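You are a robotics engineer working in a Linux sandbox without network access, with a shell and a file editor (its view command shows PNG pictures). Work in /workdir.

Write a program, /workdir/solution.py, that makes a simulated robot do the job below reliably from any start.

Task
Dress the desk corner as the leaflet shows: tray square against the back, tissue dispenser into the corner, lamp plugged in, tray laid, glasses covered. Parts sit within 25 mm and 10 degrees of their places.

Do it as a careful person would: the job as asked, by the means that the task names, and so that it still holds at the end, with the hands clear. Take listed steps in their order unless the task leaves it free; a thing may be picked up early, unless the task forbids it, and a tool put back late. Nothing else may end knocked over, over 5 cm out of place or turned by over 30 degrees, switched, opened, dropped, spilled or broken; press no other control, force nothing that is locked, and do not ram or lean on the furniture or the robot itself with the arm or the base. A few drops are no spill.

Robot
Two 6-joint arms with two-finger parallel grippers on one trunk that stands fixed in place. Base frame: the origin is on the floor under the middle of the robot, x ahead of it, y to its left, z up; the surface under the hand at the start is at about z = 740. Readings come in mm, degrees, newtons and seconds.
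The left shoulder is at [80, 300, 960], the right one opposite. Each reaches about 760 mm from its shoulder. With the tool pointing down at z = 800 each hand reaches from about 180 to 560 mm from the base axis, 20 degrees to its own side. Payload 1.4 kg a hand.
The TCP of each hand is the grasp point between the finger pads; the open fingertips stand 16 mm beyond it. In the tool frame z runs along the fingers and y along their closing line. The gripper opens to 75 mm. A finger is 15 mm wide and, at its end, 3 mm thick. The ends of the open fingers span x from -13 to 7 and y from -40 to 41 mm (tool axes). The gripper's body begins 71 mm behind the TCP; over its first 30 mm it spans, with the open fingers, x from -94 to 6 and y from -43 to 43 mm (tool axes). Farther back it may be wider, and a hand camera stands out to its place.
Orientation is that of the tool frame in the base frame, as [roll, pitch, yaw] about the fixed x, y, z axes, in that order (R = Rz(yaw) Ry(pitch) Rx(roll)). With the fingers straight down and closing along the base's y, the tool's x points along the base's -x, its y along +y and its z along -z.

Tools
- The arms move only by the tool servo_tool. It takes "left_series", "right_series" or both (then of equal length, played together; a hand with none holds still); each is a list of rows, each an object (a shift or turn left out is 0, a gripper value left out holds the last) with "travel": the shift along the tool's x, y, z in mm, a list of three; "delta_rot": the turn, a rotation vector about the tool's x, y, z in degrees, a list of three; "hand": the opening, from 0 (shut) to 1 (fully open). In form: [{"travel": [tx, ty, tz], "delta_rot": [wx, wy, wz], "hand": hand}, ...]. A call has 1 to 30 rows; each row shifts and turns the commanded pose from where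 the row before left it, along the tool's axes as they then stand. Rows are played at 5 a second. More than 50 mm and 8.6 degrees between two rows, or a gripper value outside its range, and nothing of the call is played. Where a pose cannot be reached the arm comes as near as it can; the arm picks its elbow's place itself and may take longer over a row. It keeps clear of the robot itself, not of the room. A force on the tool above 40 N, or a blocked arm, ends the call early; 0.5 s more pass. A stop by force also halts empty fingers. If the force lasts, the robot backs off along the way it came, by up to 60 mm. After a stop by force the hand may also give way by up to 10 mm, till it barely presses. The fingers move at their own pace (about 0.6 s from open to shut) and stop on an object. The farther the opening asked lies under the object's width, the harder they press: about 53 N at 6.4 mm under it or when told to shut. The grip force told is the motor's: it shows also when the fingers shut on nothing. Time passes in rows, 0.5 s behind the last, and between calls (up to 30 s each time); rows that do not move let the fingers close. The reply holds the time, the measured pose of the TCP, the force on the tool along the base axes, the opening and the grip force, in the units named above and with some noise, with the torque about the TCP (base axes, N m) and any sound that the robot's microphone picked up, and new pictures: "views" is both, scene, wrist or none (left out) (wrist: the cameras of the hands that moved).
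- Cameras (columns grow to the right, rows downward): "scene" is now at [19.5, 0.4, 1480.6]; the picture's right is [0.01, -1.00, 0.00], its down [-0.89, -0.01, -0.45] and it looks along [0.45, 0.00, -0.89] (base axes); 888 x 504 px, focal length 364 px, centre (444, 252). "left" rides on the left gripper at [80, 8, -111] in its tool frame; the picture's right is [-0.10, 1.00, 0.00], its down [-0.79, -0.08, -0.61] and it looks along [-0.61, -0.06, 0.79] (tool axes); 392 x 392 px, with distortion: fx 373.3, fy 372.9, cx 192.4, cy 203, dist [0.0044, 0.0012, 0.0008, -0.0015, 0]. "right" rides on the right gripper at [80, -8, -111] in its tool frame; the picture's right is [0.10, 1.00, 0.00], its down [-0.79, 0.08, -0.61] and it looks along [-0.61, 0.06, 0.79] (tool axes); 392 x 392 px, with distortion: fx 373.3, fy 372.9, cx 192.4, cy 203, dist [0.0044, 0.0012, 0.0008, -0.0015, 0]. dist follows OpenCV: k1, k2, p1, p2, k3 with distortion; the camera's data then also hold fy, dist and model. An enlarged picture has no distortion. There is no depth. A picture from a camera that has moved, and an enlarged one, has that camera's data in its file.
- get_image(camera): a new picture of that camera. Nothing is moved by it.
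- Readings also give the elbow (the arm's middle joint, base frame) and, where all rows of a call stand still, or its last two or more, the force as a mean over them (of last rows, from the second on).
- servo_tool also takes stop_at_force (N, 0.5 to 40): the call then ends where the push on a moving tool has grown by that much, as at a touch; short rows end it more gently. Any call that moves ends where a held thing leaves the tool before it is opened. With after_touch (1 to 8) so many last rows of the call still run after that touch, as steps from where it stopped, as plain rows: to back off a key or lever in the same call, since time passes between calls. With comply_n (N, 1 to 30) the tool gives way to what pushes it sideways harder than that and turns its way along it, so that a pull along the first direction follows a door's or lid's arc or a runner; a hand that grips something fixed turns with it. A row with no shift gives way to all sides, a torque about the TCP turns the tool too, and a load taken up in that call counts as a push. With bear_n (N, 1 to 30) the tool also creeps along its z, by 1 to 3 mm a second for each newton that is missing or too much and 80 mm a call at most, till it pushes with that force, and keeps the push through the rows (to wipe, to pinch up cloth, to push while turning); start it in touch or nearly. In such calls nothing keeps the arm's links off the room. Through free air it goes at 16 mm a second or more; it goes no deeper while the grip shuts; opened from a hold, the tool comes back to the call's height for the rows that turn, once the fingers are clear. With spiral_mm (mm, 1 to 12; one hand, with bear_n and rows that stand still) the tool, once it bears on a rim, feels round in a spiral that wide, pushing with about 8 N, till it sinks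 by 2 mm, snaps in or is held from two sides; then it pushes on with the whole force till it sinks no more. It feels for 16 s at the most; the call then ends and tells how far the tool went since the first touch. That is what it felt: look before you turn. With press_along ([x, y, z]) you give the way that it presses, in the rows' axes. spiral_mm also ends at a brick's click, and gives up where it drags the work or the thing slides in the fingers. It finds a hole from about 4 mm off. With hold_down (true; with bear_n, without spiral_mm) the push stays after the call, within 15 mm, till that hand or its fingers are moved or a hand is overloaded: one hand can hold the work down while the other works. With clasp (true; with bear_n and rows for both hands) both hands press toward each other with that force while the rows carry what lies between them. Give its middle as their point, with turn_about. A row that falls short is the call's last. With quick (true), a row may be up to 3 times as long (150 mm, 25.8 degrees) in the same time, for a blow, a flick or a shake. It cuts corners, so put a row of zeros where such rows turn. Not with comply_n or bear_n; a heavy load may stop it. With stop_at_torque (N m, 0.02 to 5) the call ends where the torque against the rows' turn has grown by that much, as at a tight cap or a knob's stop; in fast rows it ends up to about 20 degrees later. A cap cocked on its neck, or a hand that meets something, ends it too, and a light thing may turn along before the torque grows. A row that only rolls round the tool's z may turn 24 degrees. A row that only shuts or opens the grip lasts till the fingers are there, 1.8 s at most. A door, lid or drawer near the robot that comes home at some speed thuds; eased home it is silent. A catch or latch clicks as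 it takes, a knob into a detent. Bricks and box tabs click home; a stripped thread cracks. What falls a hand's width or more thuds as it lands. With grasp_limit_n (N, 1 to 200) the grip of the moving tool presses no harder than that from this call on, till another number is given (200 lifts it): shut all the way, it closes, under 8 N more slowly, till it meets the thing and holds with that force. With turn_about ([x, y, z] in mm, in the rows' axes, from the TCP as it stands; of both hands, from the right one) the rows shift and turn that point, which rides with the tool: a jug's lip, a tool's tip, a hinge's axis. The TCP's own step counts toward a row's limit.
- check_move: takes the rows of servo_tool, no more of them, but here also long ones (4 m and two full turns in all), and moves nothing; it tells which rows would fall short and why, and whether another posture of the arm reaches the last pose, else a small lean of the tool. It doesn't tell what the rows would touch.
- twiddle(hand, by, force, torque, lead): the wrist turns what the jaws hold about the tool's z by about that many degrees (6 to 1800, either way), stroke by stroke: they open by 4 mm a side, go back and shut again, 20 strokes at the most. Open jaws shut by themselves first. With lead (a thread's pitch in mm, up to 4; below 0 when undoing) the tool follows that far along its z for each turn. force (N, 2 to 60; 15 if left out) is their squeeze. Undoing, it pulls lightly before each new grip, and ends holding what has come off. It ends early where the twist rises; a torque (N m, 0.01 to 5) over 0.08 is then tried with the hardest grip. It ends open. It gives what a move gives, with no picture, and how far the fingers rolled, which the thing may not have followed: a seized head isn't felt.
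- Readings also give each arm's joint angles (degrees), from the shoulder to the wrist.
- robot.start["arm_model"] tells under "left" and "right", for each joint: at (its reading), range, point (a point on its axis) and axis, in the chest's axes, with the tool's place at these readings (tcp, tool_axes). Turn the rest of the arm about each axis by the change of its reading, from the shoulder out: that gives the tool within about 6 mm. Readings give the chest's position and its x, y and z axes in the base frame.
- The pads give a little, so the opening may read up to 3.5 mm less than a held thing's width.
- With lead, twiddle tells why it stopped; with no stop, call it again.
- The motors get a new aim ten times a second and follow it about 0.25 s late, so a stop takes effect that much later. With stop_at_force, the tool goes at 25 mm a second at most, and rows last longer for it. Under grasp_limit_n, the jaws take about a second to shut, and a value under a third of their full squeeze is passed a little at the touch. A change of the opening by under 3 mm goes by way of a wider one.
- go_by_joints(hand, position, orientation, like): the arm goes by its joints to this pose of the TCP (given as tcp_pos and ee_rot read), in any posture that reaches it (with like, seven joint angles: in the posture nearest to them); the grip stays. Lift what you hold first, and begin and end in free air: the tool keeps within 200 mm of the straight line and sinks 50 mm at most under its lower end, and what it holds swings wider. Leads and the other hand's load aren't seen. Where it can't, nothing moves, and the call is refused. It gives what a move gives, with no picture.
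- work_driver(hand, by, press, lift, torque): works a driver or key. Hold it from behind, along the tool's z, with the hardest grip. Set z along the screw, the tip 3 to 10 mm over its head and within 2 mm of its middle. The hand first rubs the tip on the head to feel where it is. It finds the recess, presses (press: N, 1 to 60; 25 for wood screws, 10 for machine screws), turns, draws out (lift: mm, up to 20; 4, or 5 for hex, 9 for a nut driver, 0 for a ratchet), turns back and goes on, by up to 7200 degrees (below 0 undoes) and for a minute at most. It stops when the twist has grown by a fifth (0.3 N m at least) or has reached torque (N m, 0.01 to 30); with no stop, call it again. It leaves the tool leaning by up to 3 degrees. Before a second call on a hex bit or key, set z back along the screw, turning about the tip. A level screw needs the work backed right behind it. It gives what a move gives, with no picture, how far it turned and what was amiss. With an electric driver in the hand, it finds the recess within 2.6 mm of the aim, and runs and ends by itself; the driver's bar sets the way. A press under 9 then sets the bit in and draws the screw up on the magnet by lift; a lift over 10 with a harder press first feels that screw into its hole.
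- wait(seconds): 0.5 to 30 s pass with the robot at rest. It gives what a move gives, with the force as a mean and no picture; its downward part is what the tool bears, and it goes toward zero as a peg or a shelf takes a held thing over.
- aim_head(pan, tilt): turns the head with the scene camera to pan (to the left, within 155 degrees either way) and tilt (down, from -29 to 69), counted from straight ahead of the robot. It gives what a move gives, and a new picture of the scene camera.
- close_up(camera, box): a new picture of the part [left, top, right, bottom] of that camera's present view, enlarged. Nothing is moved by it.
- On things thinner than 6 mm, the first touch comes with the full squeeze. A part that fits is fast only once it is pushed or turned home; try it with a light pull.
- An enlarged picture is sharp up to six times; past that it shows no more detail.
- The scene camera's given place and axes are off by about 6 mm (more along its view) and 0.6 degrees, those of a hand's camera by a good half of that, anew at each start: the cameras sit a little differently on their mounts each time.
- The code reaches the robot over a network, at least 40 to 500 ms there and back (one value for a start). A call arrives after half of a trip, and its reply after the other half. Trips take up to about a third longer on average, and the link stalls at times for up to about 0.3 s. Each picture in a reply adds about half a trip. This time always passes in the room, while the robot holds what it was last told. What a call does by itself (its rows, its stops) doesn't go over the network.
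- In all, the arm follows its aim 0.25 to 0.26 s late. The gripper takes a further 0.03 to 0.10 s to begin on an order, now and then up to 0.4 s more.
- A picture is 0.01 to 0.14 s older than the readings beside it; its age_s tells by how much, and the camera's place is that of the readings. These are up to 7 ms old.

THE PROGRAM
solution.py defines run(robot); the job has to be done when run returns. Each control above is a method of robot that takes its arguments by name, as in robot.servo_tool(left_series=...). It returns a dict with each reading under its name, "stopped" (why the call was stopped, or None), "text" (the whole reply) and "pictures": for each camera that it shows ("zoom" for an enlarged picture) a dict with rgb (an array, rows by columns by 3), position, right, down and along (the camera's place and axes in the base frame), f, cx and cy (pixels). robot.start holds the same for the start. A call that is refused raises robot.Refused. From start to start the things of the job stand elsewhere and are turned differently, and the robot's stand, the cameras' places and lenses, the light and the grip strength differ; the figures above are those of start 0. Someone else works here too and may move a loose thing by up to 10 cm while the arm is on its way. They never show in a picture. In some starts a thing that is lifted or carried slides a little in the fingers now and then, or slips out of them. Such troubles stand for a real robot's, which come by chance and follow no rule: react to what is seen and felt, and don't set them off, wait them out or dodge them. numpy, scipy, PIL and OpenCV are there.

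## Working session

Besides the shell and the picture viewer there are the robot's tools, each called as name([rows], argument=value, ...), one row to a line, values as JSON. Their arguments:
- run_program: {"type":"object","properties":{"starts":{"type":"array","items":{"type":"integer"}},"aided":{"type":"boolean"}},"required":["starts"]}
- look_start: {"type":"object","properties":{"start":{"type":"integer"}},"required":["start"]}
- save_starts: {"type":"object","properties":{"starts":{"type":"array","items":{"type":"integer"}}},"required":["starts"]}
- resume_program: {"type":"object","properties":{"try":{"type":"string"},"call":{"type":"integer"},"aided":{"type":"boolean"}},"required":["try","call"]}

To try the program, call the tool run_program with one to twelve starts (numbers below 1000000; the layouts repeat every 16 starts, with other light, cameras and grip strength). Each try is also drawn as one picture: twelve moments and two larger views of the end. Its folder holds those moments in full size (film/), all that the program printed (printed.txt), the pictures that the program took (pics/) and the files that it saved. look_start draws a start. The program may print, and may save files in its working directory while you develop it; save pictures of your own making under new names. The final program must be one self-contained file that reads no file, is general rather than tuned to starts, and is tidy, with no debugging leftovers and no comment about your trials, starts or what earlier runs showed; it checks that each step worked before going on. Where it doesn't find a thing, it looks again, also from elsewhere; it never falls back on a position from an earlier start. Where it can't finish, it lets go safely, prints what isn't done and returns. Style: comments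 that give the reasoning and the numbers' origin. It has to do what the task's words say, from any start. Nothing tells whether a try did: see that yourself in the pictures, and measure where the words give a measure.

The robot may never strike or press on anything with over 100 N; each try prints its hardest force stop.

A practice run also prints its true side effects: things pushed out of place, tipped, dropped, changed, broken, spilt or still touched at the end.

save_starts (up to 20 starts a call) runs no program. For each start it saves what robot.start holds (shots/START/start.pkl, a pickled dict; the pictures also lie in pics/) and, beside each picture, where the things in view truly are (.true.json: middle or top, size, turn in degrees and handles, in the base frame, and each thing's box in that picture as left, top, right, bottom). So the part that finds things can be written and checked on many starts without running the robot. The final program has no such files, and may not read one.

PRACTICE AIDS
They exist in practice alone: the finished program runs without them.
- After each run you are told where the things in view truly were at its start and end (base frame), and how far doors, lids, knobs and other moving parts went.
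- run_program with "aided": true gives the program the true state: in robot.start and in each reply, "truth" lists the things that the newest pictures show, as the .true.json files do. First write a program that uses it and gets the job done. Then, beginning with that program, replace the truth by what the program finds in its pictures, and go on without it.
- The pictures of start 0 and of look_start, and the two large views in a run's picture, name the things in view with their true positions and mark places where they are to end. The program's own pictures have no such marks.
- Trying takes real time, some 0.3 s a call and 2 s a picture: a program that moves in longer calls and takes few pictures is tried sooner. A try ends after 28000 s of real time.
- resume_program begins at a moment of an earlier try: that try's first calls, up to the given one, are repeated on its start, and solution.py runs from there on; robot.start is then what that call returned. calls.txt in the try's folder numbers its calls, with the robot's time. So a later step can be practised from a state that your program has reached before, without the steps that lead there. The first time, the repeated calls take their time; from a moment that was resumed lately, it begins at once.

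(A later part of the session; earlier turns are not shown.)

```bash
cd /workdir && cat src/g_plan.py src/e_arm.py
```

```text
# ---------------------------------------------------------------------------
# Planning
# ---------------------------------------------------------------------------
LIFT = 35.0  # a load is raised this far straight up, which clears the tray's rim


def polar(side, T):
    """A pose as the arm finds it natural: azimuth, radius, height, and the hand's turn, lean and cant."""
    x, y, z = T[:3, 3] - (60, 300 * SIDES[side], 0)
    azimuth, cant = math.atan2(y, x), math.asin(T[2, 1])
    ahead, _, up = (turn(0, -cant) @ turn(2, -heading_of(T)) @ T)[:3, 2]
    return np.array([azimuth, math.hypot(x, y), z, wrap(heading_of(T) - azimuth), math.atan2(ahead, -up), cant])


def from_polar(side, c):
    azimuth, radius, z, turned, lean, cant = np.moveaxis(c, -1, 0)
    return hand_pose(60 + radius * np.cos(azimuth), 300 * SIDES[side] + radius * np.sin(azimuth), z,
                     azimuth + turned, lean, cant)


def shortfall(value, wanted, scale):
    """A cost that grows with the square of what a value lacks."""
    return (np.maximum(wanted - value, 0) / scale) ** 2


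def plan_route(arm, goal, solids):
    """Postures along a smooth arch from here to the goal: clear of everything, yet no higher than needed."""
    def margins(curves):
        q, slack = arm.postures(from_polar(arm.side, curves))
        return q, slack, arm.clearance(q.reshape(-1, 6), arm.width, solids, True).reshape(slack.shape)

    ends = np.array([polar(arm.side, arm.T), polar(arm.side, goal)])
    t, k = np.linspace(0, 1, 41), np.arange(8)
    bezier = np.array([math.comb(7, i) for i in k]) * t[:, None] ** k * (1 - t[:, None]) ** (7 - k)
    _, slack, gap = margins(ends)
    if slack[1] < -2 * SPARE or gap[1] < -4:
        raise Trouble(f"the {arm.side} arm can't get there")
    # Near its ends a route may be as tight as they are.
    least_gap = np.minimum(14, np.minimum(gap[0] + 60 * t, gap[1] + 60 * (1 - t)) - 2)
    least_slack = min(slack.min() - 0.5 * DEG, 2 * DEG)
    unit_step = np.array([0.2 * DEG, 1, 1, 0.3 * DEG, 0.3 * DEG, 0.15 * DEG])

    def lacks(slack, gap, spare=0):
        return np.maximum(np.concatenate([least_gap - gap, (least_slack - slack) / DEG], -1) + spare, 0)

    def judge(controls):
        curves = bezier @ controls
        q, slack, gap = margins(curves)
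        steps = np.abs(np.diff(q, axis=1)).max(-1)
        faults = lacks(slack, gap).sum(1) + np.maximum(steps - 25 * DEG, 0).sum(1) / DEG
        cost = shortfall(gap, 30, 5).mean(1) + shortfall(slack, 8 * DEG, 3 * DEG).mean(1) + steps.sum(1)
        if arm.held:  # a load is best kept low and upright
            cost += curves[..., 2].mean(1) / 25 + np.abs(curves[..., 4:] - ends[1, 4:]).sum(2).mean(1) / (8 * DEG)
        return cost + 100 * (faults > 0) + faults, faults

    def mends(control):
        """Gauss-Newton steps, from bold to timid, that bend an arch away from where it is too tight."""
        lack = lacks(*margins(bezier @ control + np.vstack([0 * unit_step, np.diag(unit_step)])[:, None])[1:], 2)
        J = (np.tile(bezier[:, 1:-1], (2, 1))[..., None] * (lack[1:] - lack[0]).T[:, None]).reshape(-1, 36)
        return [-np.linalg.solve(J.T @ J + damping * np.eye(36), J.T @ lack[0]).reshape(6, 6) * unit_step
                for damping in (0.01, 0.1, 1)]

    controls = []
    for rise, back, lean in np.vstack([grid((0, 45, 100, 190), (-40, 0, 70, 150), [0]),
                                       grid((100, 190), (0, 70), [0.3])]):
        inner = ends + (0, -back, 0, 0, lean, 0)
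        inner[:, 2] = ends[:, 2].max() + rise
        controls.append([ends[0], *np.repeat(inner, 3, 0), ends[1]])
    controls, random = np.array(controls), np.random.default_rng(0)
    for attempt in range(60):  # the best arches are bent till one is clear, and with a load a bit longer
        cost, faults = judge(controls)
        order = cost.argsort()
        if faults[order[0]] == 0 and attempt >= (6 if arm.held else 0):
            return arm.postures(from_polar(arm.side, bezier @ controls[order[0]]), 2)[0]
        controls = controls[order[np.arange(24) % 3]]
        bends = np.cumsum(random.normal(size=(21, 6, 6)), 1) * 35 * random.random((21, 1, 1)) ** 2 * unit_step
        bends[::2] = bends[::2, ::-1]
        bends[:9] = np.stack([mends(control) for control in controls[:3]], 1).reshape(9, 6, 6)
        controls[3:, 1:-1] += bends
        controls[:, :, 2] = np.maximum(controls[:, :, 2], ends[:, 2].min())
    raise Trouble(f"no clear way for the {arm.side} arm")


def plan_approach(arm, T, point, solids):
    """A pose from which the open hand can go straight to T, and in which its camera shows the point."""
    behind = unit(np.cross(UP, T[:3, 1]))  # the way lies between the fingers, so they stay astride the thing
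    slant, length = grid(np.arange(-20, 71, 10) * DEG, (30, 45, 70, 100)).T[..., None]
    offsets = length * (np.cos(slant) * UP + np.sin(slant) * behind)
    poses = shift(*np.moveaxis(offsets[:, None] * np.array([0.25, 0.5, 0.75, 1])[:, None], -1, 0)) @ T
    q, slack = arm.postures(poses)
    gap = arm.clearance(q.reshape(-1, 6), arm.width, solids).reshape(slack.shape)
    _, down, ahead = apply(inv(poses[:, -1] @ arm.mount), point).T
    cost = (shortfall(gap, 25, 6).max(1) + shortfall(slack, 6 * DEG, 2 * DEG).max(1) + shortfall(offsets[:, 2], 80, 25)
            + shortfall(np.arctan2(down, ahead), -13 * DEG, 4 * DEG))  # the picture ends 28 degrees above its middle
    return poses[cost.argmin(), -1]


def grasp_costs(arm, thing, grasps, places, solids, step=15 * DEG, swings=np.eye(4)):
    """What each grasp costs at each place, infinite if it can't be done, and the turn of a round thing for it."""
    turns = np.arange(0, 2 * math.pi, step) if thing.period == 0 else np.zeros(1)
    poses = (places[:, None] @ turn(2, turns))[:, :, None] @ (swings @ np.array([grasp.T for grasp in grasps]))
    in_reach, costs = joints_for(arm.side, poses)[1] > -35 * DEG, np.full(poses.shape[:3], np.inf)
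    openings = np.array([max(grasp.opening, grasp.size) for grasp in grasps])
    for opening in np.unique(openings):
        chosen = in_reach & (openings == opening)
        if chosen.any():
            q, slack = arm.postures(poses[chosen])
            if thing.lifted:
                slack = np.minimum(slack, joints_for(arm.side, shift(0, 0, LIFT) @ tool_at(arm.side, q))[1])
            gap = arm.clearance(q, opening, solids)
            cost = shortfall(gap, 22, 7) + shortfall(slack, 14 * DEG, 6 * DEG) + 0.3 * q[:, 5] ** 2
            costs[chosen] = np.where((gap > 0) & (slack > 0.5 * DEG), cost, np.inf)
    return costs.min(1) + [grasp.penalty + 2 * arm.mishaps[grasp] for grasp in grasps], turns[costs.argmin(1)]


def take_costs(arm, thing, solids):
    """The same for all grasps of the thing where it lies; one that swings it needs room for that."""
    swings = np.array([grasp.swing for grasp in thing.grasps])
    costs, turns = grasp_costs(arm, thing, thing.grasps, thing.T[None], solids, swings=swings)
    askew = np.flatnonzero([grasp.skew for grasp in thing.grasps])
    for g in askew[costs[0, askew] < np.inf]:
        way = between(thing.T, thing.T @ swings[g], 4)[1:]
        costs[0, g] += np.inf if gaps(solids, apply(way, thing.skin), 0).min() < 5 else 0
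    return costs[0], turns[0]


def stopovers(desk, thing, keep_out):
    """Poses in which the thing can stand free and in the scene camera's sight, and a cost for each."""
    places = desk.places(45, 55)
    places = places[(places[:, 0] > 230) & (norm((places - thing.T[:3, 3])[:, :2]) < 600)]
    places[:, 2] = desk.floor(places)
    yaws = np.arange(0, thing.period or 0.1, 30 * DEG) + yaw_of(thing.T)
    poses = standing(*places.T[..., None], yaws).reshape(-1, 4, 4)
    skins = apply(poses, thing.skin)
    gap = gaps(desk.solids(thing) + keep_out, skins, 0)
    seen = in_sight(HEAD, skins[:, ::4].reshape(-1, 3), desk.hulls(thing))
    free = (gap > 18) & (seen.reshape(len(poses), -1).mean(1) > 0.85)
    for home in thing.homes:  # nothing is to come to its place before its turn
        free &= norm((poses - home)[:, :2, 3]) > 45
    for place in desk.uneven:
        free &= norm((poses - place)[:, :2, 3]) > 100
    if not free.any():
        raise Trouble(f"there is no free place for the {thing.name}")
    cost = shortfall(gap, FAR, 15) + norm((poses - thing.T)[:, :2, 3]) / 300 + (poses[:, 2, 3] > DESK_Z)
    return poses[free], cost[free]


class Move:
    """One arm takes a thing with a grasp and sets it down; the turns are those of a round thing."""

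    def __init__(self, cost, arm, thing, grasp, take_turn, place, final):
        self.cost, self.arm, self.thing, self.grasp = cost, arm, thing, grasp
        self.take_turn, self.place, self.final = take_turn, place, final


def plan_move(desk, arms, thing, goals, keep_out=()):
    """The first move of the cheapest way to a goal, or aside if there are no goals; None if there is no way.

    Where no grasp suits both ends, the thing is set down on the way and taken anew, by either hand.
    """
    def best_move(arm, chosen, places, costs, turns, final):
        total = takes[arm][0][chosen] + costs
        k, g = np.unravel_index(total.argmin(), total.shape)
        return Move(total[k, g], arm, thing, thing.grasps[chosen[g]], takes[arm][1][chosen[g]],
                    places[k] @ turn(2, turns[k, g]), final)

    hop, solids = 5.0, desk.solids(thing)  # hop: the cost of setting it down once more
    takes, arrivals, moves = {arm: take_costs(arm, thing, solids) for arm in arms}, {}, []
    for arm in arms if goals else ():
        costs, turns = grasp_costs(arm, thing, thing.grasps, np.array(goals), solids)
        costs[:, [not grasp.final for grasp in thing.grasps]] = np.inf
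        arrivals[arm] = costs.min(0)
        moves.append(best_move(arm, np.arange(len(thing.grasps)), goals, costs, turns, True))
    if min([move.cost for move in moves], default=np.inf) > hop + 2:
        (places, extra), tables = stopovers(desk, thing, list(keep_out)), {}
        for arm in arms:
            penalties = [grasp.penalty for grasp in thing.grasps]
            rankings = [takes[arm][0], arrivals.get(arm, penalties), penalties]
            useful = np.unique([np.argsort(ranking)[:5] for ranking in rankings])
            tables[arm] = useful, *grasp_costs(arm, thing, [thing.grasps[g] for g in useful], places, solids, 30 * DEG)
        if goals:  # add what it costs to get on from each stopover, by one move or by two
            once = np.min([(costs + arrivals[arm][useful]).min(1) for arm, (useful, costs, _) in tables.items()], 0)
            twice = np.min([(costs + (costs + (extra + once + hop)[:, None]).min(0)).min(1)
                            for _, costs, _ in tables.values()], 0)
            extra = extra + np.minimum(once, twice) + hop
        moves += [best_move(arm, useful, places, costs + extra[:, None], turns, False)
                  for arm, (useful, costs, turns) in tables.items()]
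    return min((move for move in moves if move.cost < np.inf), key=lambda move: move.cost, default=None)


def plan_slide(desk):
    """Poses along which the tray can slide home, turning close by the back board, and what is in its way."""
    tray, corner = desk.tray, desk.corner.T
    start = inv(corner) @ tray.T
    (x, y), yaw = start[:2, 3], yaw_of(start)
    rim = rounded(133.5, 164, 24, 9, ANY, 15)[:, :3]
    beside = [t for t in desk.known(tray, desk.corner) if desk.floor(t.T[None, :3, 3])[0] == DESK_Z and t.T[2, 3] < 760]
    t, ways = np.linspace(0, 1, 31), []
    for turned in [a for a in (wrap(-yaw, math.pi) + k * math.pi for k in (-1, 0, 1)) if abs(a) < 115 * DEG]:
        for swerve in (0, -20, 20, -45, 45, -75, 75):
            yaws = yaw + turned * np.clip((t - 0.1) / 0.7, 0, 1)
            ys = np.interp(t, (0, 0.1, 0.35, 0.6, 0.85), (y, y, y / 2 + swerve, y / 2 + swerve, 0))
            # It keeps 15 mm from the board while it turns, as it slews a little in the grip.
            limit = -apply(turn(2, yaws), rim)[..., 0].max(1) - np.interp(t, (0, 0.1, 0.85, 1), (0, 15, 15, 0))
            xs = np.minimum(np.interp(t, (0.1, 0.85), (x, -133.5)), limit)
            xs[0] = x
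            poses = corner @ standing(xs, ys, 0, yaws)
            rims = apply(poses, rim)
            found = {thing: gaps(thing.solids_at(thing.T), rims, 0) for thing in beside}
            blockers = [thing for thing, gap in found.items() if gap.min() < min(10, gap[0] - 2)]
            cost = (10 * len(blockers) + sum(shortfall(gap.min(), 25, 10) for thing, gap in found.items()
                                             if thing not in blockers)
                    + 3 * (desk.dispenser in blockers) + abs(swerve) / 30 + abs(turned))
            ways.append((cost, poses, blockers))
    return min(ways, key=lambda way: way[0])[1:]


# ---------------------------------------------------------------------------
# Moving an arm, and knowing where its hand truly is
# ---------------------------------------------------------------------------
PARKED = np.array([120, -10, 95, 80, 0, 0]) * DEG  # beside the trunk, out of the scene camera's sight
BRISK, STEADY, GENTLE = 32.0, 16.0, 5.0  # mean mm a row; the fastest rows are half as long again


def finger_outline(width):
    """The fingers' edges as the hand camera sees them, in the tool frame."""
    def part(a, b, side, inward, count, start, end):
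        a, b = [(np.array(p) + (0, width / 2, 0)) * (1, side, 1) for p in (a, b)]
        return line(a + (b - a) * start, a + (b - a) * end, inward, DARK, count)

    tip, knee, heel = (6.35, 2.6, 14.6), (6.55, 7.35, -12.6), (6.7, 24, -52.5)
    parts = []
    for side in (-1, 1):
        parts += [part(tip, knee, side, (0, -side, 0), 12, 0.1, 0.9),
                  part(knee, heel, side, (0, -side, 0), 16, 0.1, 0.6)]
        if width > 20:
            parts.append(part((-11.2, -0.4, 7.2), (-51.6, 2.5, -36.7), side, (0, side, 0), 12, 0.2, 0.9))
    return np.vstack(parts)


def finger_screens(width):
    """Hulls, in the tool frame, of what the hand hides from its own camera."""
    hulls = [Hull.around(grid((-90, 7), (-70, 70), (-66, -100)))]
    end = [(9, -1.5, 18), (9, 5, 18), (-13, -1.5, 12), (9, 10, -12), (-35, -1.5, -12), (9, -1.5, -12)]
    root = [(9, -1.5, -10), (9, 9, -10), (-34, -1.5, -10), (9, 28, -52), (9, 28, -70), (-85, 0, -70), (9, 0, -70)]
    return hulls + [Hull.around((np.array(points) + (0, width / 2, 0)) * (1, side, 1))
                    for points in (end, root) for side in (-1, 1)]


class Arm:
    def __init__(self, robot, side):
        self.robot, self.side = robot, side
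        self.parked = PARKED * (SIDES[side], 1, 1, 1, 1, 1)
        self.errors, self.covariance = np.zeros(len(ERROR_TERMS) + 1), np.eye(len(ERROR_TERMS) + 1)
        self.held, self.grasp = None, None
        self.hold, self.first_hold = None, None  # the held thing's pose in the tool frame: now, and as taken
        self.load, self.mishaps = NO_LOAD, Counter()  # mishaps: how often each grasp has gone wrong
        self.q, self.mount = None, None  # mount: the camera's pose in the tool frame
        self.read(robot.start)
        self.aim = self.reading  # the commanded pose, from which the next rows count

    # -- where the hand is --------------------------------------------------
    def read(self, reply):
        T = shift(*reply[self.side + "_tcp_pos"])
        T[:3, :3] = Rotation.from_euler("xyz", reply[self.side + "_ee_rot"], degrees=True).as_matrix()
        self.width, self.told = reply[self.side + "_grip_width"], reply.get("text", "")
        if self.held and "snap" in self.told:
            self.held.snapped = True
        before, self.reading, self.q = self.q, T, joints_for(self.side, T)[0]
        if before is not None:  # the local error terms fade over some 60 degrees of joint travel
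            keep = np.r_[np.ones(len(self.errors) - 6), np.full(6, math.exp(-norm(self.q - before) / (60 * DEG)))]
            self.errors = self.errors * keep
            self.covariance = self.covariance * np.outer(keep, keep) + np.diag(1 - keep ** 2)
        self.carry_along()

    def carry_along(self):
        if self.held:
            T = self.T @ self.hold
            if not self.held.lifted:  # it stays flat on the desk, however the hand tilts
                pinch = apply(inv(self.hold), PINCH)
                T = standing(*apply(T, pinch)[:2], DESK_Z, yaw_of(T)) @ shift(*-pinch[:2])
            self.held.T = T

    def forget_load(self):
        self.held.lose()
        self.held = None

    def error(self, q):
        rates, sag = error_rates(self.side, q, self.load)
        return twist(rates @ self.errors + sag)

    @property
    def T(self):
        """The tool's true pose."""
        return self.reading @ self.error(self.q)

    @property
    def is_parked(self):
        return np.abs(self.q - self.parked).max() < 5 * DEG

    def postures(self, T, rounds=1):
        """Joint readings that truly bring the tool to T, and the angle left to the limits."""
        q, slack = joints_for(self.side, T)
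        for _ in range(rounds):
            q, slack = joints_for(self.side, T @ inv(self.error(q)))
        return q, slack

    def guess(self):
        rates = error_rates(self.side, self.q, self.load)[0]
        return Guess(self.T, np.linalg.cholesky(rates @ self.covariance @ rates.T))

    def learn(self, guess):
        """Kalman update of the error terms from a fitted guess of the present pose."""
        gain = self.covariance @ error_rates(self.side, self.q, self.load)[0].T @ inv(guess.root).T
        self.errors = self.errors + gain @ guess.u
        self.covariance = self.covariance - gain @ (np.eye(6) - guess.covariance) @ gain.T
        self.carry_along()

    def loosen_foot(self, spread):
        """Allow for a desk that is believed to be this far from where it is: mm along x and y, and a turn."""
        self.covariance[FOOT_TERMS, FOOT_TERMS] += (spread / FOOT_SIZES) ** 2

    @property
    def foot_error(self):
        """The level part of the foot's error, as a pose that carries the base frame."""
        x, y, yaw = self.errors[FOOT_TERMS] * FOOT_SIZES
        foot = link_frames(self.side, self.q)[0]
        return foot @ standing(x, y, 0, yaw) @ inv(foot)

    @foot_error.setter
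    def foot_error(self, T):
        foot = link_frames(self.side, self.q)[0]
        self.errors[FOOT_TERMS] = twist_of(inv(foot) @ T @ foot)[[0, 1, 5]] / FOOT_SIZES

    def view(self):
        view = View(self.send(self.aim[None], views="wrist")["pictures"][self.side])
        if self.mount is None:
            self.mount = inv(self.reading) @ view.T
        view.T = self.T @ self.mount
        view.screens = [hull.at(inv(self.mount)) for hull in finger_screens(self.width)]
        return view

    def calibrate_mount(self):
        """Find the camera's place on the hand from the fingers' outlines at three openings."""
        root = np.diag([2.4, 1.6, 4.6] + [0.2 * DEG] * 3)  # the mounts' scatter, in the camera's axes
        for width in (OPEN, 35, 0):
            self.grip(width)
            view = self.view()
            view.screens = []
            gap = self.width if width else -2.1  # shut pads are pressed in
            mount, fingers = Guess(self.mount, root), Guess(np.eye(4), np.zeros(6), lambda _: finger_outline(gap))
            fit_outlines([view], [mount], [fingers], (18, 12, 8, 5, 3, 2.5))
            if fingers.share > 0.5:
                self.mount, root = mount.T, root @ np.linalg.cholesky(mount.covariance)
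        self.grip(OPEN)

    def clearance(self, q, width, solids, loaded=False):
        """For each posture, the least gap from the arm, and its load, to the solids and to the robot."""
        frames = link_frames(self.side, q)
        tool, hand = frames[6] @ self.error(q), hand_balls(self.side, width)
        parts = [(tool, hand)] + [(tool @ inv(frames[6]) @ frames[k], balls) for k, balls in LINK_BALLS.items()]
        centres = np.concatenate([apply(T, balls[:, :3]) for T, balls in parts], 1)
        radii = np.concatenate([balls[:, 3] for _, balls in parts])
        # The fingers have to come near the desk top, the rest should not.
        above = (centres[..., 2] - radii)[:, 2 * len(FINGER_BALLS):].min(1) - DESK_Z - Tray.FLOOR
        # The servo keeps the hand off the robot by its readings, so both poses have to be clear.
        found = [above, gaps(solids + ROBOT_PARTS[self.side], centres, radii),
                 gaps(SERVO_GUARDS[self.side], apply(frames[6], hand[:, :3]), hand[:, 3]) - 2]
        if loaded and self.held:
            found.append(gaps(solids + ROBOT_PARTS[self.side], apply(tool @ self.hold, self.held.skin), 0))
        return np.min(found, axis=0)

    # -- moving -------------------------------------------------------------
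    def send(self, poses, width=None, **options):
        """Play one row for each commanded pose; returns the last reply."""
        steps = twist_of(inv(np.concatenate([self.aim[None], poses[:-1]])) @ poses)
        rows = [{"travel": step[:3].tolist(), "delta_rot": (step[3:] / DEG).tolist()} for step in steps]
        if width is not None:
            rows[0]["hand"] = float(np.clip(width / OPEN, 0, 1))
        for first in range(0, len(rows), 30):
            reply = self.robot.servo_tool(**{self.side + "_series": rows[first:first + 30]}, **options)
            self.read(reply)
            self.aim = poses[first:first + 30][-1]
            # A row that falls short also ends the call, but only the text says so.
            if reply["stopped"] or "out of reach" in self.told:
                self.aim = self.reading
                raise Trouble(f"the {self.side} arm stopped: {reply['stopped'] or 'out of reach'}")
            if self.held and not self.grasp.fits(self.width):
                raise Trouble(f"the {self.held.name} slipped out of the fingers")
        return reply

    def grip(self, width, force=200):
        self.send(np.array([self.aim] * (1 if force == 200 else 4)), width, grasp_limit_n=force)

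    def lag(self):
        """How far each joint stays behind its command through friction (measured in small steps)."""
        shoulder = abs(gravity_torques(link_frames(self.side, self.q))[1])
        return np.array([0.17, 0.17 + 0.03 * shoulder, 0.17, 0.13, 0.2, 0.15]) * DEG

    def command(self, q):
        """The command that holds these postures against the load, were there no friction."""
        return q - load_torques(link_frames(self.side, q), self.load) / STIFFNESS

    def follow(self, q, pace, width=None, **options):
        """Move along closely spaced postures, easing in and out."""
        lag, poses = self.lag(), tool_at(self.side, q)
        extra = joints_for(self.side, self.aim)[0] - self.command(self.q)
        lead = np.clip(extra, -lag, lag)
        # What the command had beyond friction fades out, so that a change of load comes softly.
        fading = 1 + int(np.abs(extra - lead).max() / (1.5 * DEG))
        steps = twist_of(inv(poses[:-1]) @ poses[1:])
        # A row may shift 50 mm and turn 8.6 degrees, so a degree counts as 7 mm.
        way = np.r_[0, np.cumsum(np.maximum(norm(steps[:, :3]), 7 * norm(steps[:, 3:]) / DEG) + 1e-6)]
        t = np.linspace(0, 1, math.ceil(way[-1] / pace) + fading + 1)[1:]
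        t = t - 0.3 * np.sin(2 * math.pi * t) / (2 * math.pi) * (1 if pace == BRISK else 2)
        rows = np.stack([np.interp(t * way[-1], way, angles) for angles in q.T], 1)
        commands = self.command(rows) + np.outer(np.maximum(1 - np.arange(1, len(t) + 1) / fading, 0), extra - lead)
        for command, step in zip(commands, np.diff(np.vstack([self.q, rows]), axis=0)):
            lead = np.clip(lead + 4 * step, -lag, lag)  # each joint is led by its lag in the way that it goes
            command += lead
        commands = np.clip(commands, JOINT_LOW - 0.7 * SPARE, JOINT_HIGH + 0.7 * SPARE)
        self.send(tool_at(self.side, np.vstack([commands, commands[-1]])), width, **options)

    def line(self, T):
        """Postures along the straight way from here to the true pose T."""
        q, slack = self.postures(between(self.T, T, 12), 2)
        if slack[1:].min() < -2 * SPARE or np.abs(np.diff(q, axis=0)).max() > 30 * DEG:
            raise Trouble(f"the {self.side} arm can't go straight there")
        return q

    def reach(self, T, pace=STEADY, width=None, **options):
        self.follow(self.line(T), pace, width, **options)

    def carry(self, place, pace=GENTLE, push=None, point=None):
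        """Move the load straight to this pose; it bears its weight, or pushes with a force at a point of it.

        The joints are so soft that a command beyond a surface would skid along it.  So the command
        stays at the surface, and each joint is led by just the angle that yields the force.
        """
        force = self.held.weight * UP if push is None else push
        self.load = -force, apply(self.hold, self.held.skin.mean(0) if point is None else point)
        self.reach(place @ inv(self.hold), pace)

    def relax(self):
        T, self.load = self.T, NO_LOAD
        self.reach(T)

    def settle(self, T, tolerance=1.0, tries=3):
        """Nudge the joints till the tool is within tolerance of the true pose T."""
        if norm(twist_of(inv(self.T) @ T)[3:]) > 2 * DEG:
            self.reach(T, GENTLE)
        for _ in range(tries):
            if norm(self.T[:3, 3] - T[:3, 3]) < tolerance:
                break
            wanted, command = self.postures(T, 2)[0], joints_for(self.side, self.aim)[0]
            way, extra = np.sign(wanted - self.q), command - self.command(self.q)
            # A joint that goes on keeps the lead that it has; one that turns back first crosses its friction.
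            led = self.command(wanted) + way * np.clip(way * extra, self.lag() * 0.8, 2.5 * DEG)
            command = np.where(np.abs(wanted - self.q) > 0.04 * DEG, led, command)
            self.send(tool_at(self.side, np.array([command] * 2)))

    def reset_aim(self, q):
        """Command a posture in absolute terms, which rids the rows' origin of any drift."""
        T = tool_at(self.side, q)
        angles = Rotation.from_matrix(T[:3, :3]).as_euler("xyz", degrees=True)
        self.read(self.robot.go_by_joints(hand=self.side, position=T[:3, 3].tolist(), orientation=angles.tolist()))
        self.aim = T
```

```bash
cd /workdir && ls runs/054_start62 | head -30; cat runs/054_start62/dev.txt | cut -c1-200 | tail -70
```

```text
calls.txt
dev.txt
film
film.png
g001.jpg
g001.pkl
g002.jpg
g002.pkl
g003.jpg
g003.pkl
g004.jpg
g004.pkl
g005.jpg
g005.pkl
g006.jpg
g006.pkl
g008.jpg
g008.pkl
g009.jpg
g009.pkl
g010.jpg
g010.pkl
g011.jpg
g011.pkl
g012.jpg
g012.pkl
g014.jpg
g014.pkl
g015.jpg
g015.pkl
#668 seek 1 0.1s
#668 s170 tra(4,-0,-1,-0d) tis(0,-0,-0,-0d) bot(0,-0,1) bot(0,-0,1) lam(0,-1,-1,1d tilt90) cov(0,0,1) cov(-0,-0,1) rem(0,-1,0,0d) tumMISSING tum(-0,0,0)
#671 g171 r [ 341. -403.  951.] d [ 0.8 -0.1  0.1] [ 0.   0.1 -0. ] n452 sh0.95 u1.0 des:0.8/0.9/0.3 tra:1.0/1.0/0.4(2,1,-1,-0d) bot:0.4/0.9/0.4(0,-0,1) bot:0.7/1.0/1.0(0,-1,1) lam:0.8/1.0/0.7(0,-1,-1
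#671 seek 1 0.1s
#674 g172 r [ 276. -223.  951.] d [-0.6  0.4 -0.7] [-0. -0. -0.] n229 sh0.94 u1.1 des:1.0/1.0/0.2 tra:1.0/1.0/0.3(3,-0,-1,0d) bot:0.8/1.0/1.0(-0,-0,1) cov:1.0/0.9/0.9(-0,-0,1) cov:1.0/0.7/0.2X(-0,-0,1
#674 seek 2 0.2s
#676 g173 r [ 210. -558. 1011.] d [-0.   0.1 -0. ] [ 0. -0.  0.] 
#676 seek 3 0.2s
#680 g174 r [ 528. -300.  949.] d [ 0.6 -0.2  0.1] [-0.1  0.1 -0. ] n271 sh0.82 u0.8 des:0.5/0.4/0.6X tis:0.4/1.0/0.3(0,-0,-0,-0d) bot:0.5/1.0/0.4(0,-0,1) bot:1.0/1.0/0.2(-0,-0,1) lam:0.9/1.0/0.7(0,-0
#680 seek 4 0.3s
#685 g175 l [237. 448. 951.] d [ 0.1  0.1 -0. ] [ 0.  0. -0.] 
#685 seek 5 0.2s
#688 g176 l [ 340.  402. 1011.] d [-0.4 -0.2 -0.2] [-0.1 -0.2  0.1] n67 sh0.81 u1.0 tis:1.0/1.0/0.4(-0,0,-0,-0d)
#688 seek 6 0.3s
#690 g177 l [ 174.  100. 1010.] d [-0.5 -0.4 -0. ] [ 0.1 -0.1 -0.1] n112 sh0.65 u1.0 tra:1.0/1.0/0.4(4,-1,-1,0d) cov:1.0/0.5/0.7(-1,0,1) rem:0.7/0.3/0.2X(0,-1,0,-0d)
#690 seek 7 0.5s
#692 g178 l [ 465.  -41. 1010.] d [-0.4  0.1 -0.2] [-0.2 -0.2  0.1] n496 sh0.66 u1.4 des:-0.2/0.3/0.6X tra:1.0/0.8/0.2(4,-1,-1,0d) bot:0.5/0.9/1.0(0,0,1) lam:0.5/1.0/0.7(0,-0,-1,0d tilt90) cov:1.0/0.5
#692 seek 8 0.3s
#694 g179 l [ 294. -107.  949.] d [-0.3  0.3  0.2] [-0.1  0.1 -0.1] n153 sh0.62 u0.8 tra:1.0/0.5/0.1X(4,-1,-1,0d) cov:1.0/0.6/1.0(-0,0,1) cov:1.0/0.6/1.0(-1,0,1)
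#694 seek 9 0.3s
#696 g180 l [501. 141. 947.] d [-0.3 -0.1  0.1] [ 0.1 -0.   0.1] n433 sh0.65 u0.5 des:-0.2/0.6/0.5X tra:0.9/0.8/0.3(7,-5,-1,-3d) bot:0.3/0.8/1.0(1,0,1) bot:-0.4/0.9/0.4(0,-0,1) lam:0.4/0.9/0.7(0,-1,-1
#696 seek 10 0.6s
#698 g181 l [590. 301. 953.] d [0. 0. 0.] [ 0.  -0.1 -0. ] n51 sh0.92 u0.2 des:0.0/0.7/0.6X bot:-0.4/1.0/0.1(0,-0,1) lam:1.0/1.0/0.1(0,-1,-1,-0d tilt90)
#698 seek 11 0.6s
#700 g182 l [ 211.  559. 1010.] d [-0.1  0.1  0.1] [ 0. -0.  0.] n7 sh1.00 u0.6
#700 seek 12 0.5s
#703 g183 l [ 322. -159.  948.] d [ 0.1 -0.8  0.5] [ 0.3  0.1 -0.1] n67 sh0.81 u1.2 cov:1.0/0.8/0.8(-1,1,1)
#703 seek 13 0.4s
#711 g184 r [325. 158. 950.] d [0.3 0.1 0.3] [-0.  0.  0.] n15 sh1.00 u1.0 tis:1.0/1.0/0.2(-0,0,-0,-0d)
#711 seek 14 0.4s
#715 g185 r [ 174. -500.  952.] d [0.1 0.  0.1] [0.  0.1 0. ] 
#715 seek 15 0.7s
#718 g186 r [ 289. -492.  949.] d [ 0.5 -0.2  0.1] [0.2 0.1 0.2] n572 sh0.92 u1.3 des:0.7/0.9/0.3 tra:1.0/0.7/0.6(6,-4,-1,-2d) bot:0.0/1.0/1.0(1,-0,1) bot:0.5/1.0/1.0(0,-0,1) lam:0.8/1.0/0.5(1,-1,-1,0
#718 seek 16 0.5s
#724 g187 l [500. 460. 950.] d [ 0.3 -0.   0.3] [-0.1  0.1 -0. ] n22 sh0.86 u0.8 des:0.7/0.9/0.2
#724 seek 17 0.5s
#726 g188 l [211.  40. 949.] d [-0.1  0.7  0.4] [-0.  0. -0.] n274 sh0.67 u0.9 tra:1.0/0.6/0.4(6,-4,-1,-2d) lam:0.7/1.0/0.3(1,-1,-1,0d tilt90) cov:0.9/0.4/1.0X(0,1,1) rem:0.8/0.7/0.9(0,-0,0,-1d) tum:0
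#726 seek 18 0.8s
#728 g189 l [ 557.  120. 1011.] d [ 0.4  1.  -0.5] [-0.2 -0.1 -0.1] n252 sh0.69 u0.7 des:-0.0/0.3/0.5X bot:-0.4/0.8/0.3(1,-0,1) bot:-0.2/0.8/0.9(1,-1,1) lam:0.6/0.9/0.7(1,-1,-1,-1d tilt90) cov:0.2/0.4
#728 seek 19 0.8s
#731 g190 l [ 176.  499. 1011.] d [-0.1  0.1  0. ] [-0.  0.  0.] 
#731 seek 20 1.1s
#733 g191 l [288. 493. 949.] d [ 0.2  0.3 -0. ] [-0.1  0.1  0. ] n22 sh0.95 u0.5 tis:1.0/1.0/0.1(-0,0,-0,-0d)
#733 seek 21 0.8s
#735 g192 l [360. 301. 948.] d [ 1.9 -0.1  0.5] [-0.1 -0.2 -0.1] n445 sh0.63 u2.2 des:0.2/1.0/0.3 tra:0.7/0.7/0.7(7,0,-1,-0d) tis:1.0/1.0/0.2(-0,0,-0,-0d) bot:0.1/1.0/0.4(0,1,0) lam:0.9/0.8/0.1(1,-1,-
#735 seek 22 1.1s
#737 g193 l [ 364.   41. 1010.] d [-0.4  0.5 -0.1] [ 0.  -0.1  0.1] n413 sh0.78 u0.9 des:0.7/0.9/0.3 tra:1.0/0.9/0.3(7,0,-1,-0d) bot:0.7/1.0/0.9(1,-0,1) lam:0.8/0.9/0.7(1,-1,-1,-0d tilt90) cov:1.0/0.4
#737 seek 23 1.2s
#739 g194 l [ 532.  300. 1010.] d [0.1 0.9 0.4] [-0.  -0.3  0.2] n134 sh0.81 u1.7 des:0.3/0.7/0.4 tis:0.9/0.8/0.2(-0,0,-0,-0d) bot:0.6/0.7/0.3(1,0,0) lam:0.5/1.0/0.2(1,-1,-1,-0d tilt90)
#739 seek 24 1.1s
#739 the right tumbler can't be found
#749 seek 1 0.2s
#749 s195 tra(4,-0,-1,-0d) tis(0,-0,-0,-0d) bot(0,-0,1) bot(0,-0,1) lam(0,-1,-1,1d tilt90) cov(0,0,1) cov(-0,-0,1) rem(1,-1,0,0d) tumMISSING tum(-0,0,0)
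#749 the right tumbler can't be found
#753 seek 1 0.2s
#753 s196 tra(4,-0,-1,-0d) tis(0,-0,-0,-0d) bot(0,-0,1) bot(0,-0,1) lam(0,-1,-1,1d tilt90) cov(0,0,1) cov(-0,-0,1) rem(1,-1,0,0d) tumMISSING tum(-0,0,0)
#753 the right tumbler can't be found
#757 seek 1 0.2s
#757 s197 tra(4,-0,-1,-0d) tis(0,-0,-0,-0d) bot(0,-0,1) bot(0,-0,1) lam(0,-1,-1,1d tilt90) cov(-0,0,1) cov(-0,-0,1) rem(1,-1,0,0d) tumMISSING tum(-0,0,0)
#757 the right tumbler can't be found
#761 seek 1 0.1s
#761 s198 tra(4,-0,-1,-0d) tis(0,-0,-0,-0d) bot(0,-0,1) bot(0,-0,1) lam(0,-1,-1,1d tilt90) cov(0,0,1) cov(-0,-0,1) rem(1,-1,0,0d) tumMISSING tum(-0,0,0)
#761 the right tumbler can't be found
#765 seek 1 0.1s
#765 s199 tra(4,-0,-1,-0d) tis(0,-0,-0,-0d) bot(0,-0,1) bot(0,-0,1) lam(0,-1,-1,1d tilt90) cov(0,0,1) cov(-0,-0,1) rem(1,-1,0,0d) tumMISSING tum(-0,0,0)
#765 the right tumbler can't be found
#769 seek 1 0.1s
#769 s200 tra(4,-0,-1,-0d) tis(0,-0,-0,-0d) bot(0,-0,1) bot(-0,-0,1) lam(0,-1,-1,1d tilt90) cov(0,0,1) cov(-0,-0,1) rem(1,-1,0,0d) tumMISSING tum(-1,0,0)
#769 Not done: the right tumbler, the left cover, the right cover
#769 calls 769 cpu 217
```

```bash
cd /workdir && grep -n -E "move|took|put|slipped|slid" runs/054_start62/dev.txt | cut -c1-160 | tail -24; grep -n "slipped" -B8 -A3 runs/054_start62/dev.txt | cut -c1-260
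```

```text
20:#70 DEV move left tissue dispenser 3.7 [396.3 276.  739.9] True 3
23:#81 DEV took tissue dispenser 28.8 [-2.  -1.   1.6]
26:#91 DEV put tissue dispenser [ 1.1 -0.9  0.7 -0.1 -0.3 -0.1]
29:#104 DEV move left lamp 13.7 [285.4 505.  740. ] False 1
32:#112 DEV took lamp 41.0 [ 0.2 -0.4 -0.4]
35:#119 DEV put lamp [ 0.5  0.4  0.  -0.1  0.  -0. ]
38:#130 DEV move left lamp 7.8 [486.8 -60.1 793.4] True 13
41:#139 DEV took lamp 41.4 [-0.2  0.4 -0.3]
57:#178 DEV took lamp 41.0 [ 0.5 -0.2 -0.5]
66:#196 DEV move right bottle 0.7 [446.3  44.9 743.9] True 4
69:#206 DEV took bottle 48.1 [-1.2 -0.6 -1.1]
72:#217 DEV put bottle [-1.6 -0.2  0.4  0.1 -0.1  0. ]
75:#228 DEV move right bottle 0.6 [ 446.3 -165.1  743.9] True 4
78:#237 DEV took bottle 47.8 [-0.1  0.2 -0.6]
81:#246 DEV put bottle [-2.  -1.   0.5 -0.1  0.4 -0. ]
84:#257 DEV move left remote 2.7 [361.3 -60.  743.9] True 20
87:#267 DEV took remote 41.4 [-0.  -0.4 -0.5]
90:#278 DEV put remote [-0.   1.  -0.4  0.1  0.2  0.1]
93:#289 DEV move right tumbler 0.0 [330.3  45.  743.9] True 2
99:#303 DEV move right tumbler 0.1 [330.3  45.  743.9] True 3
102:#313 DEV took tumbler 52.2 [-0.9 -0.4 -0.6]
108:#325 DEV move right tumbler 3.8 [330.3  45.  743.9] True 4
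111:#336 DEV took tumbler 52.2 [-0.6 -0.2  0.5]
114:#347 DEV put tumbler [-1.5  0.5  0.6  0.   0.2  0.1]
```

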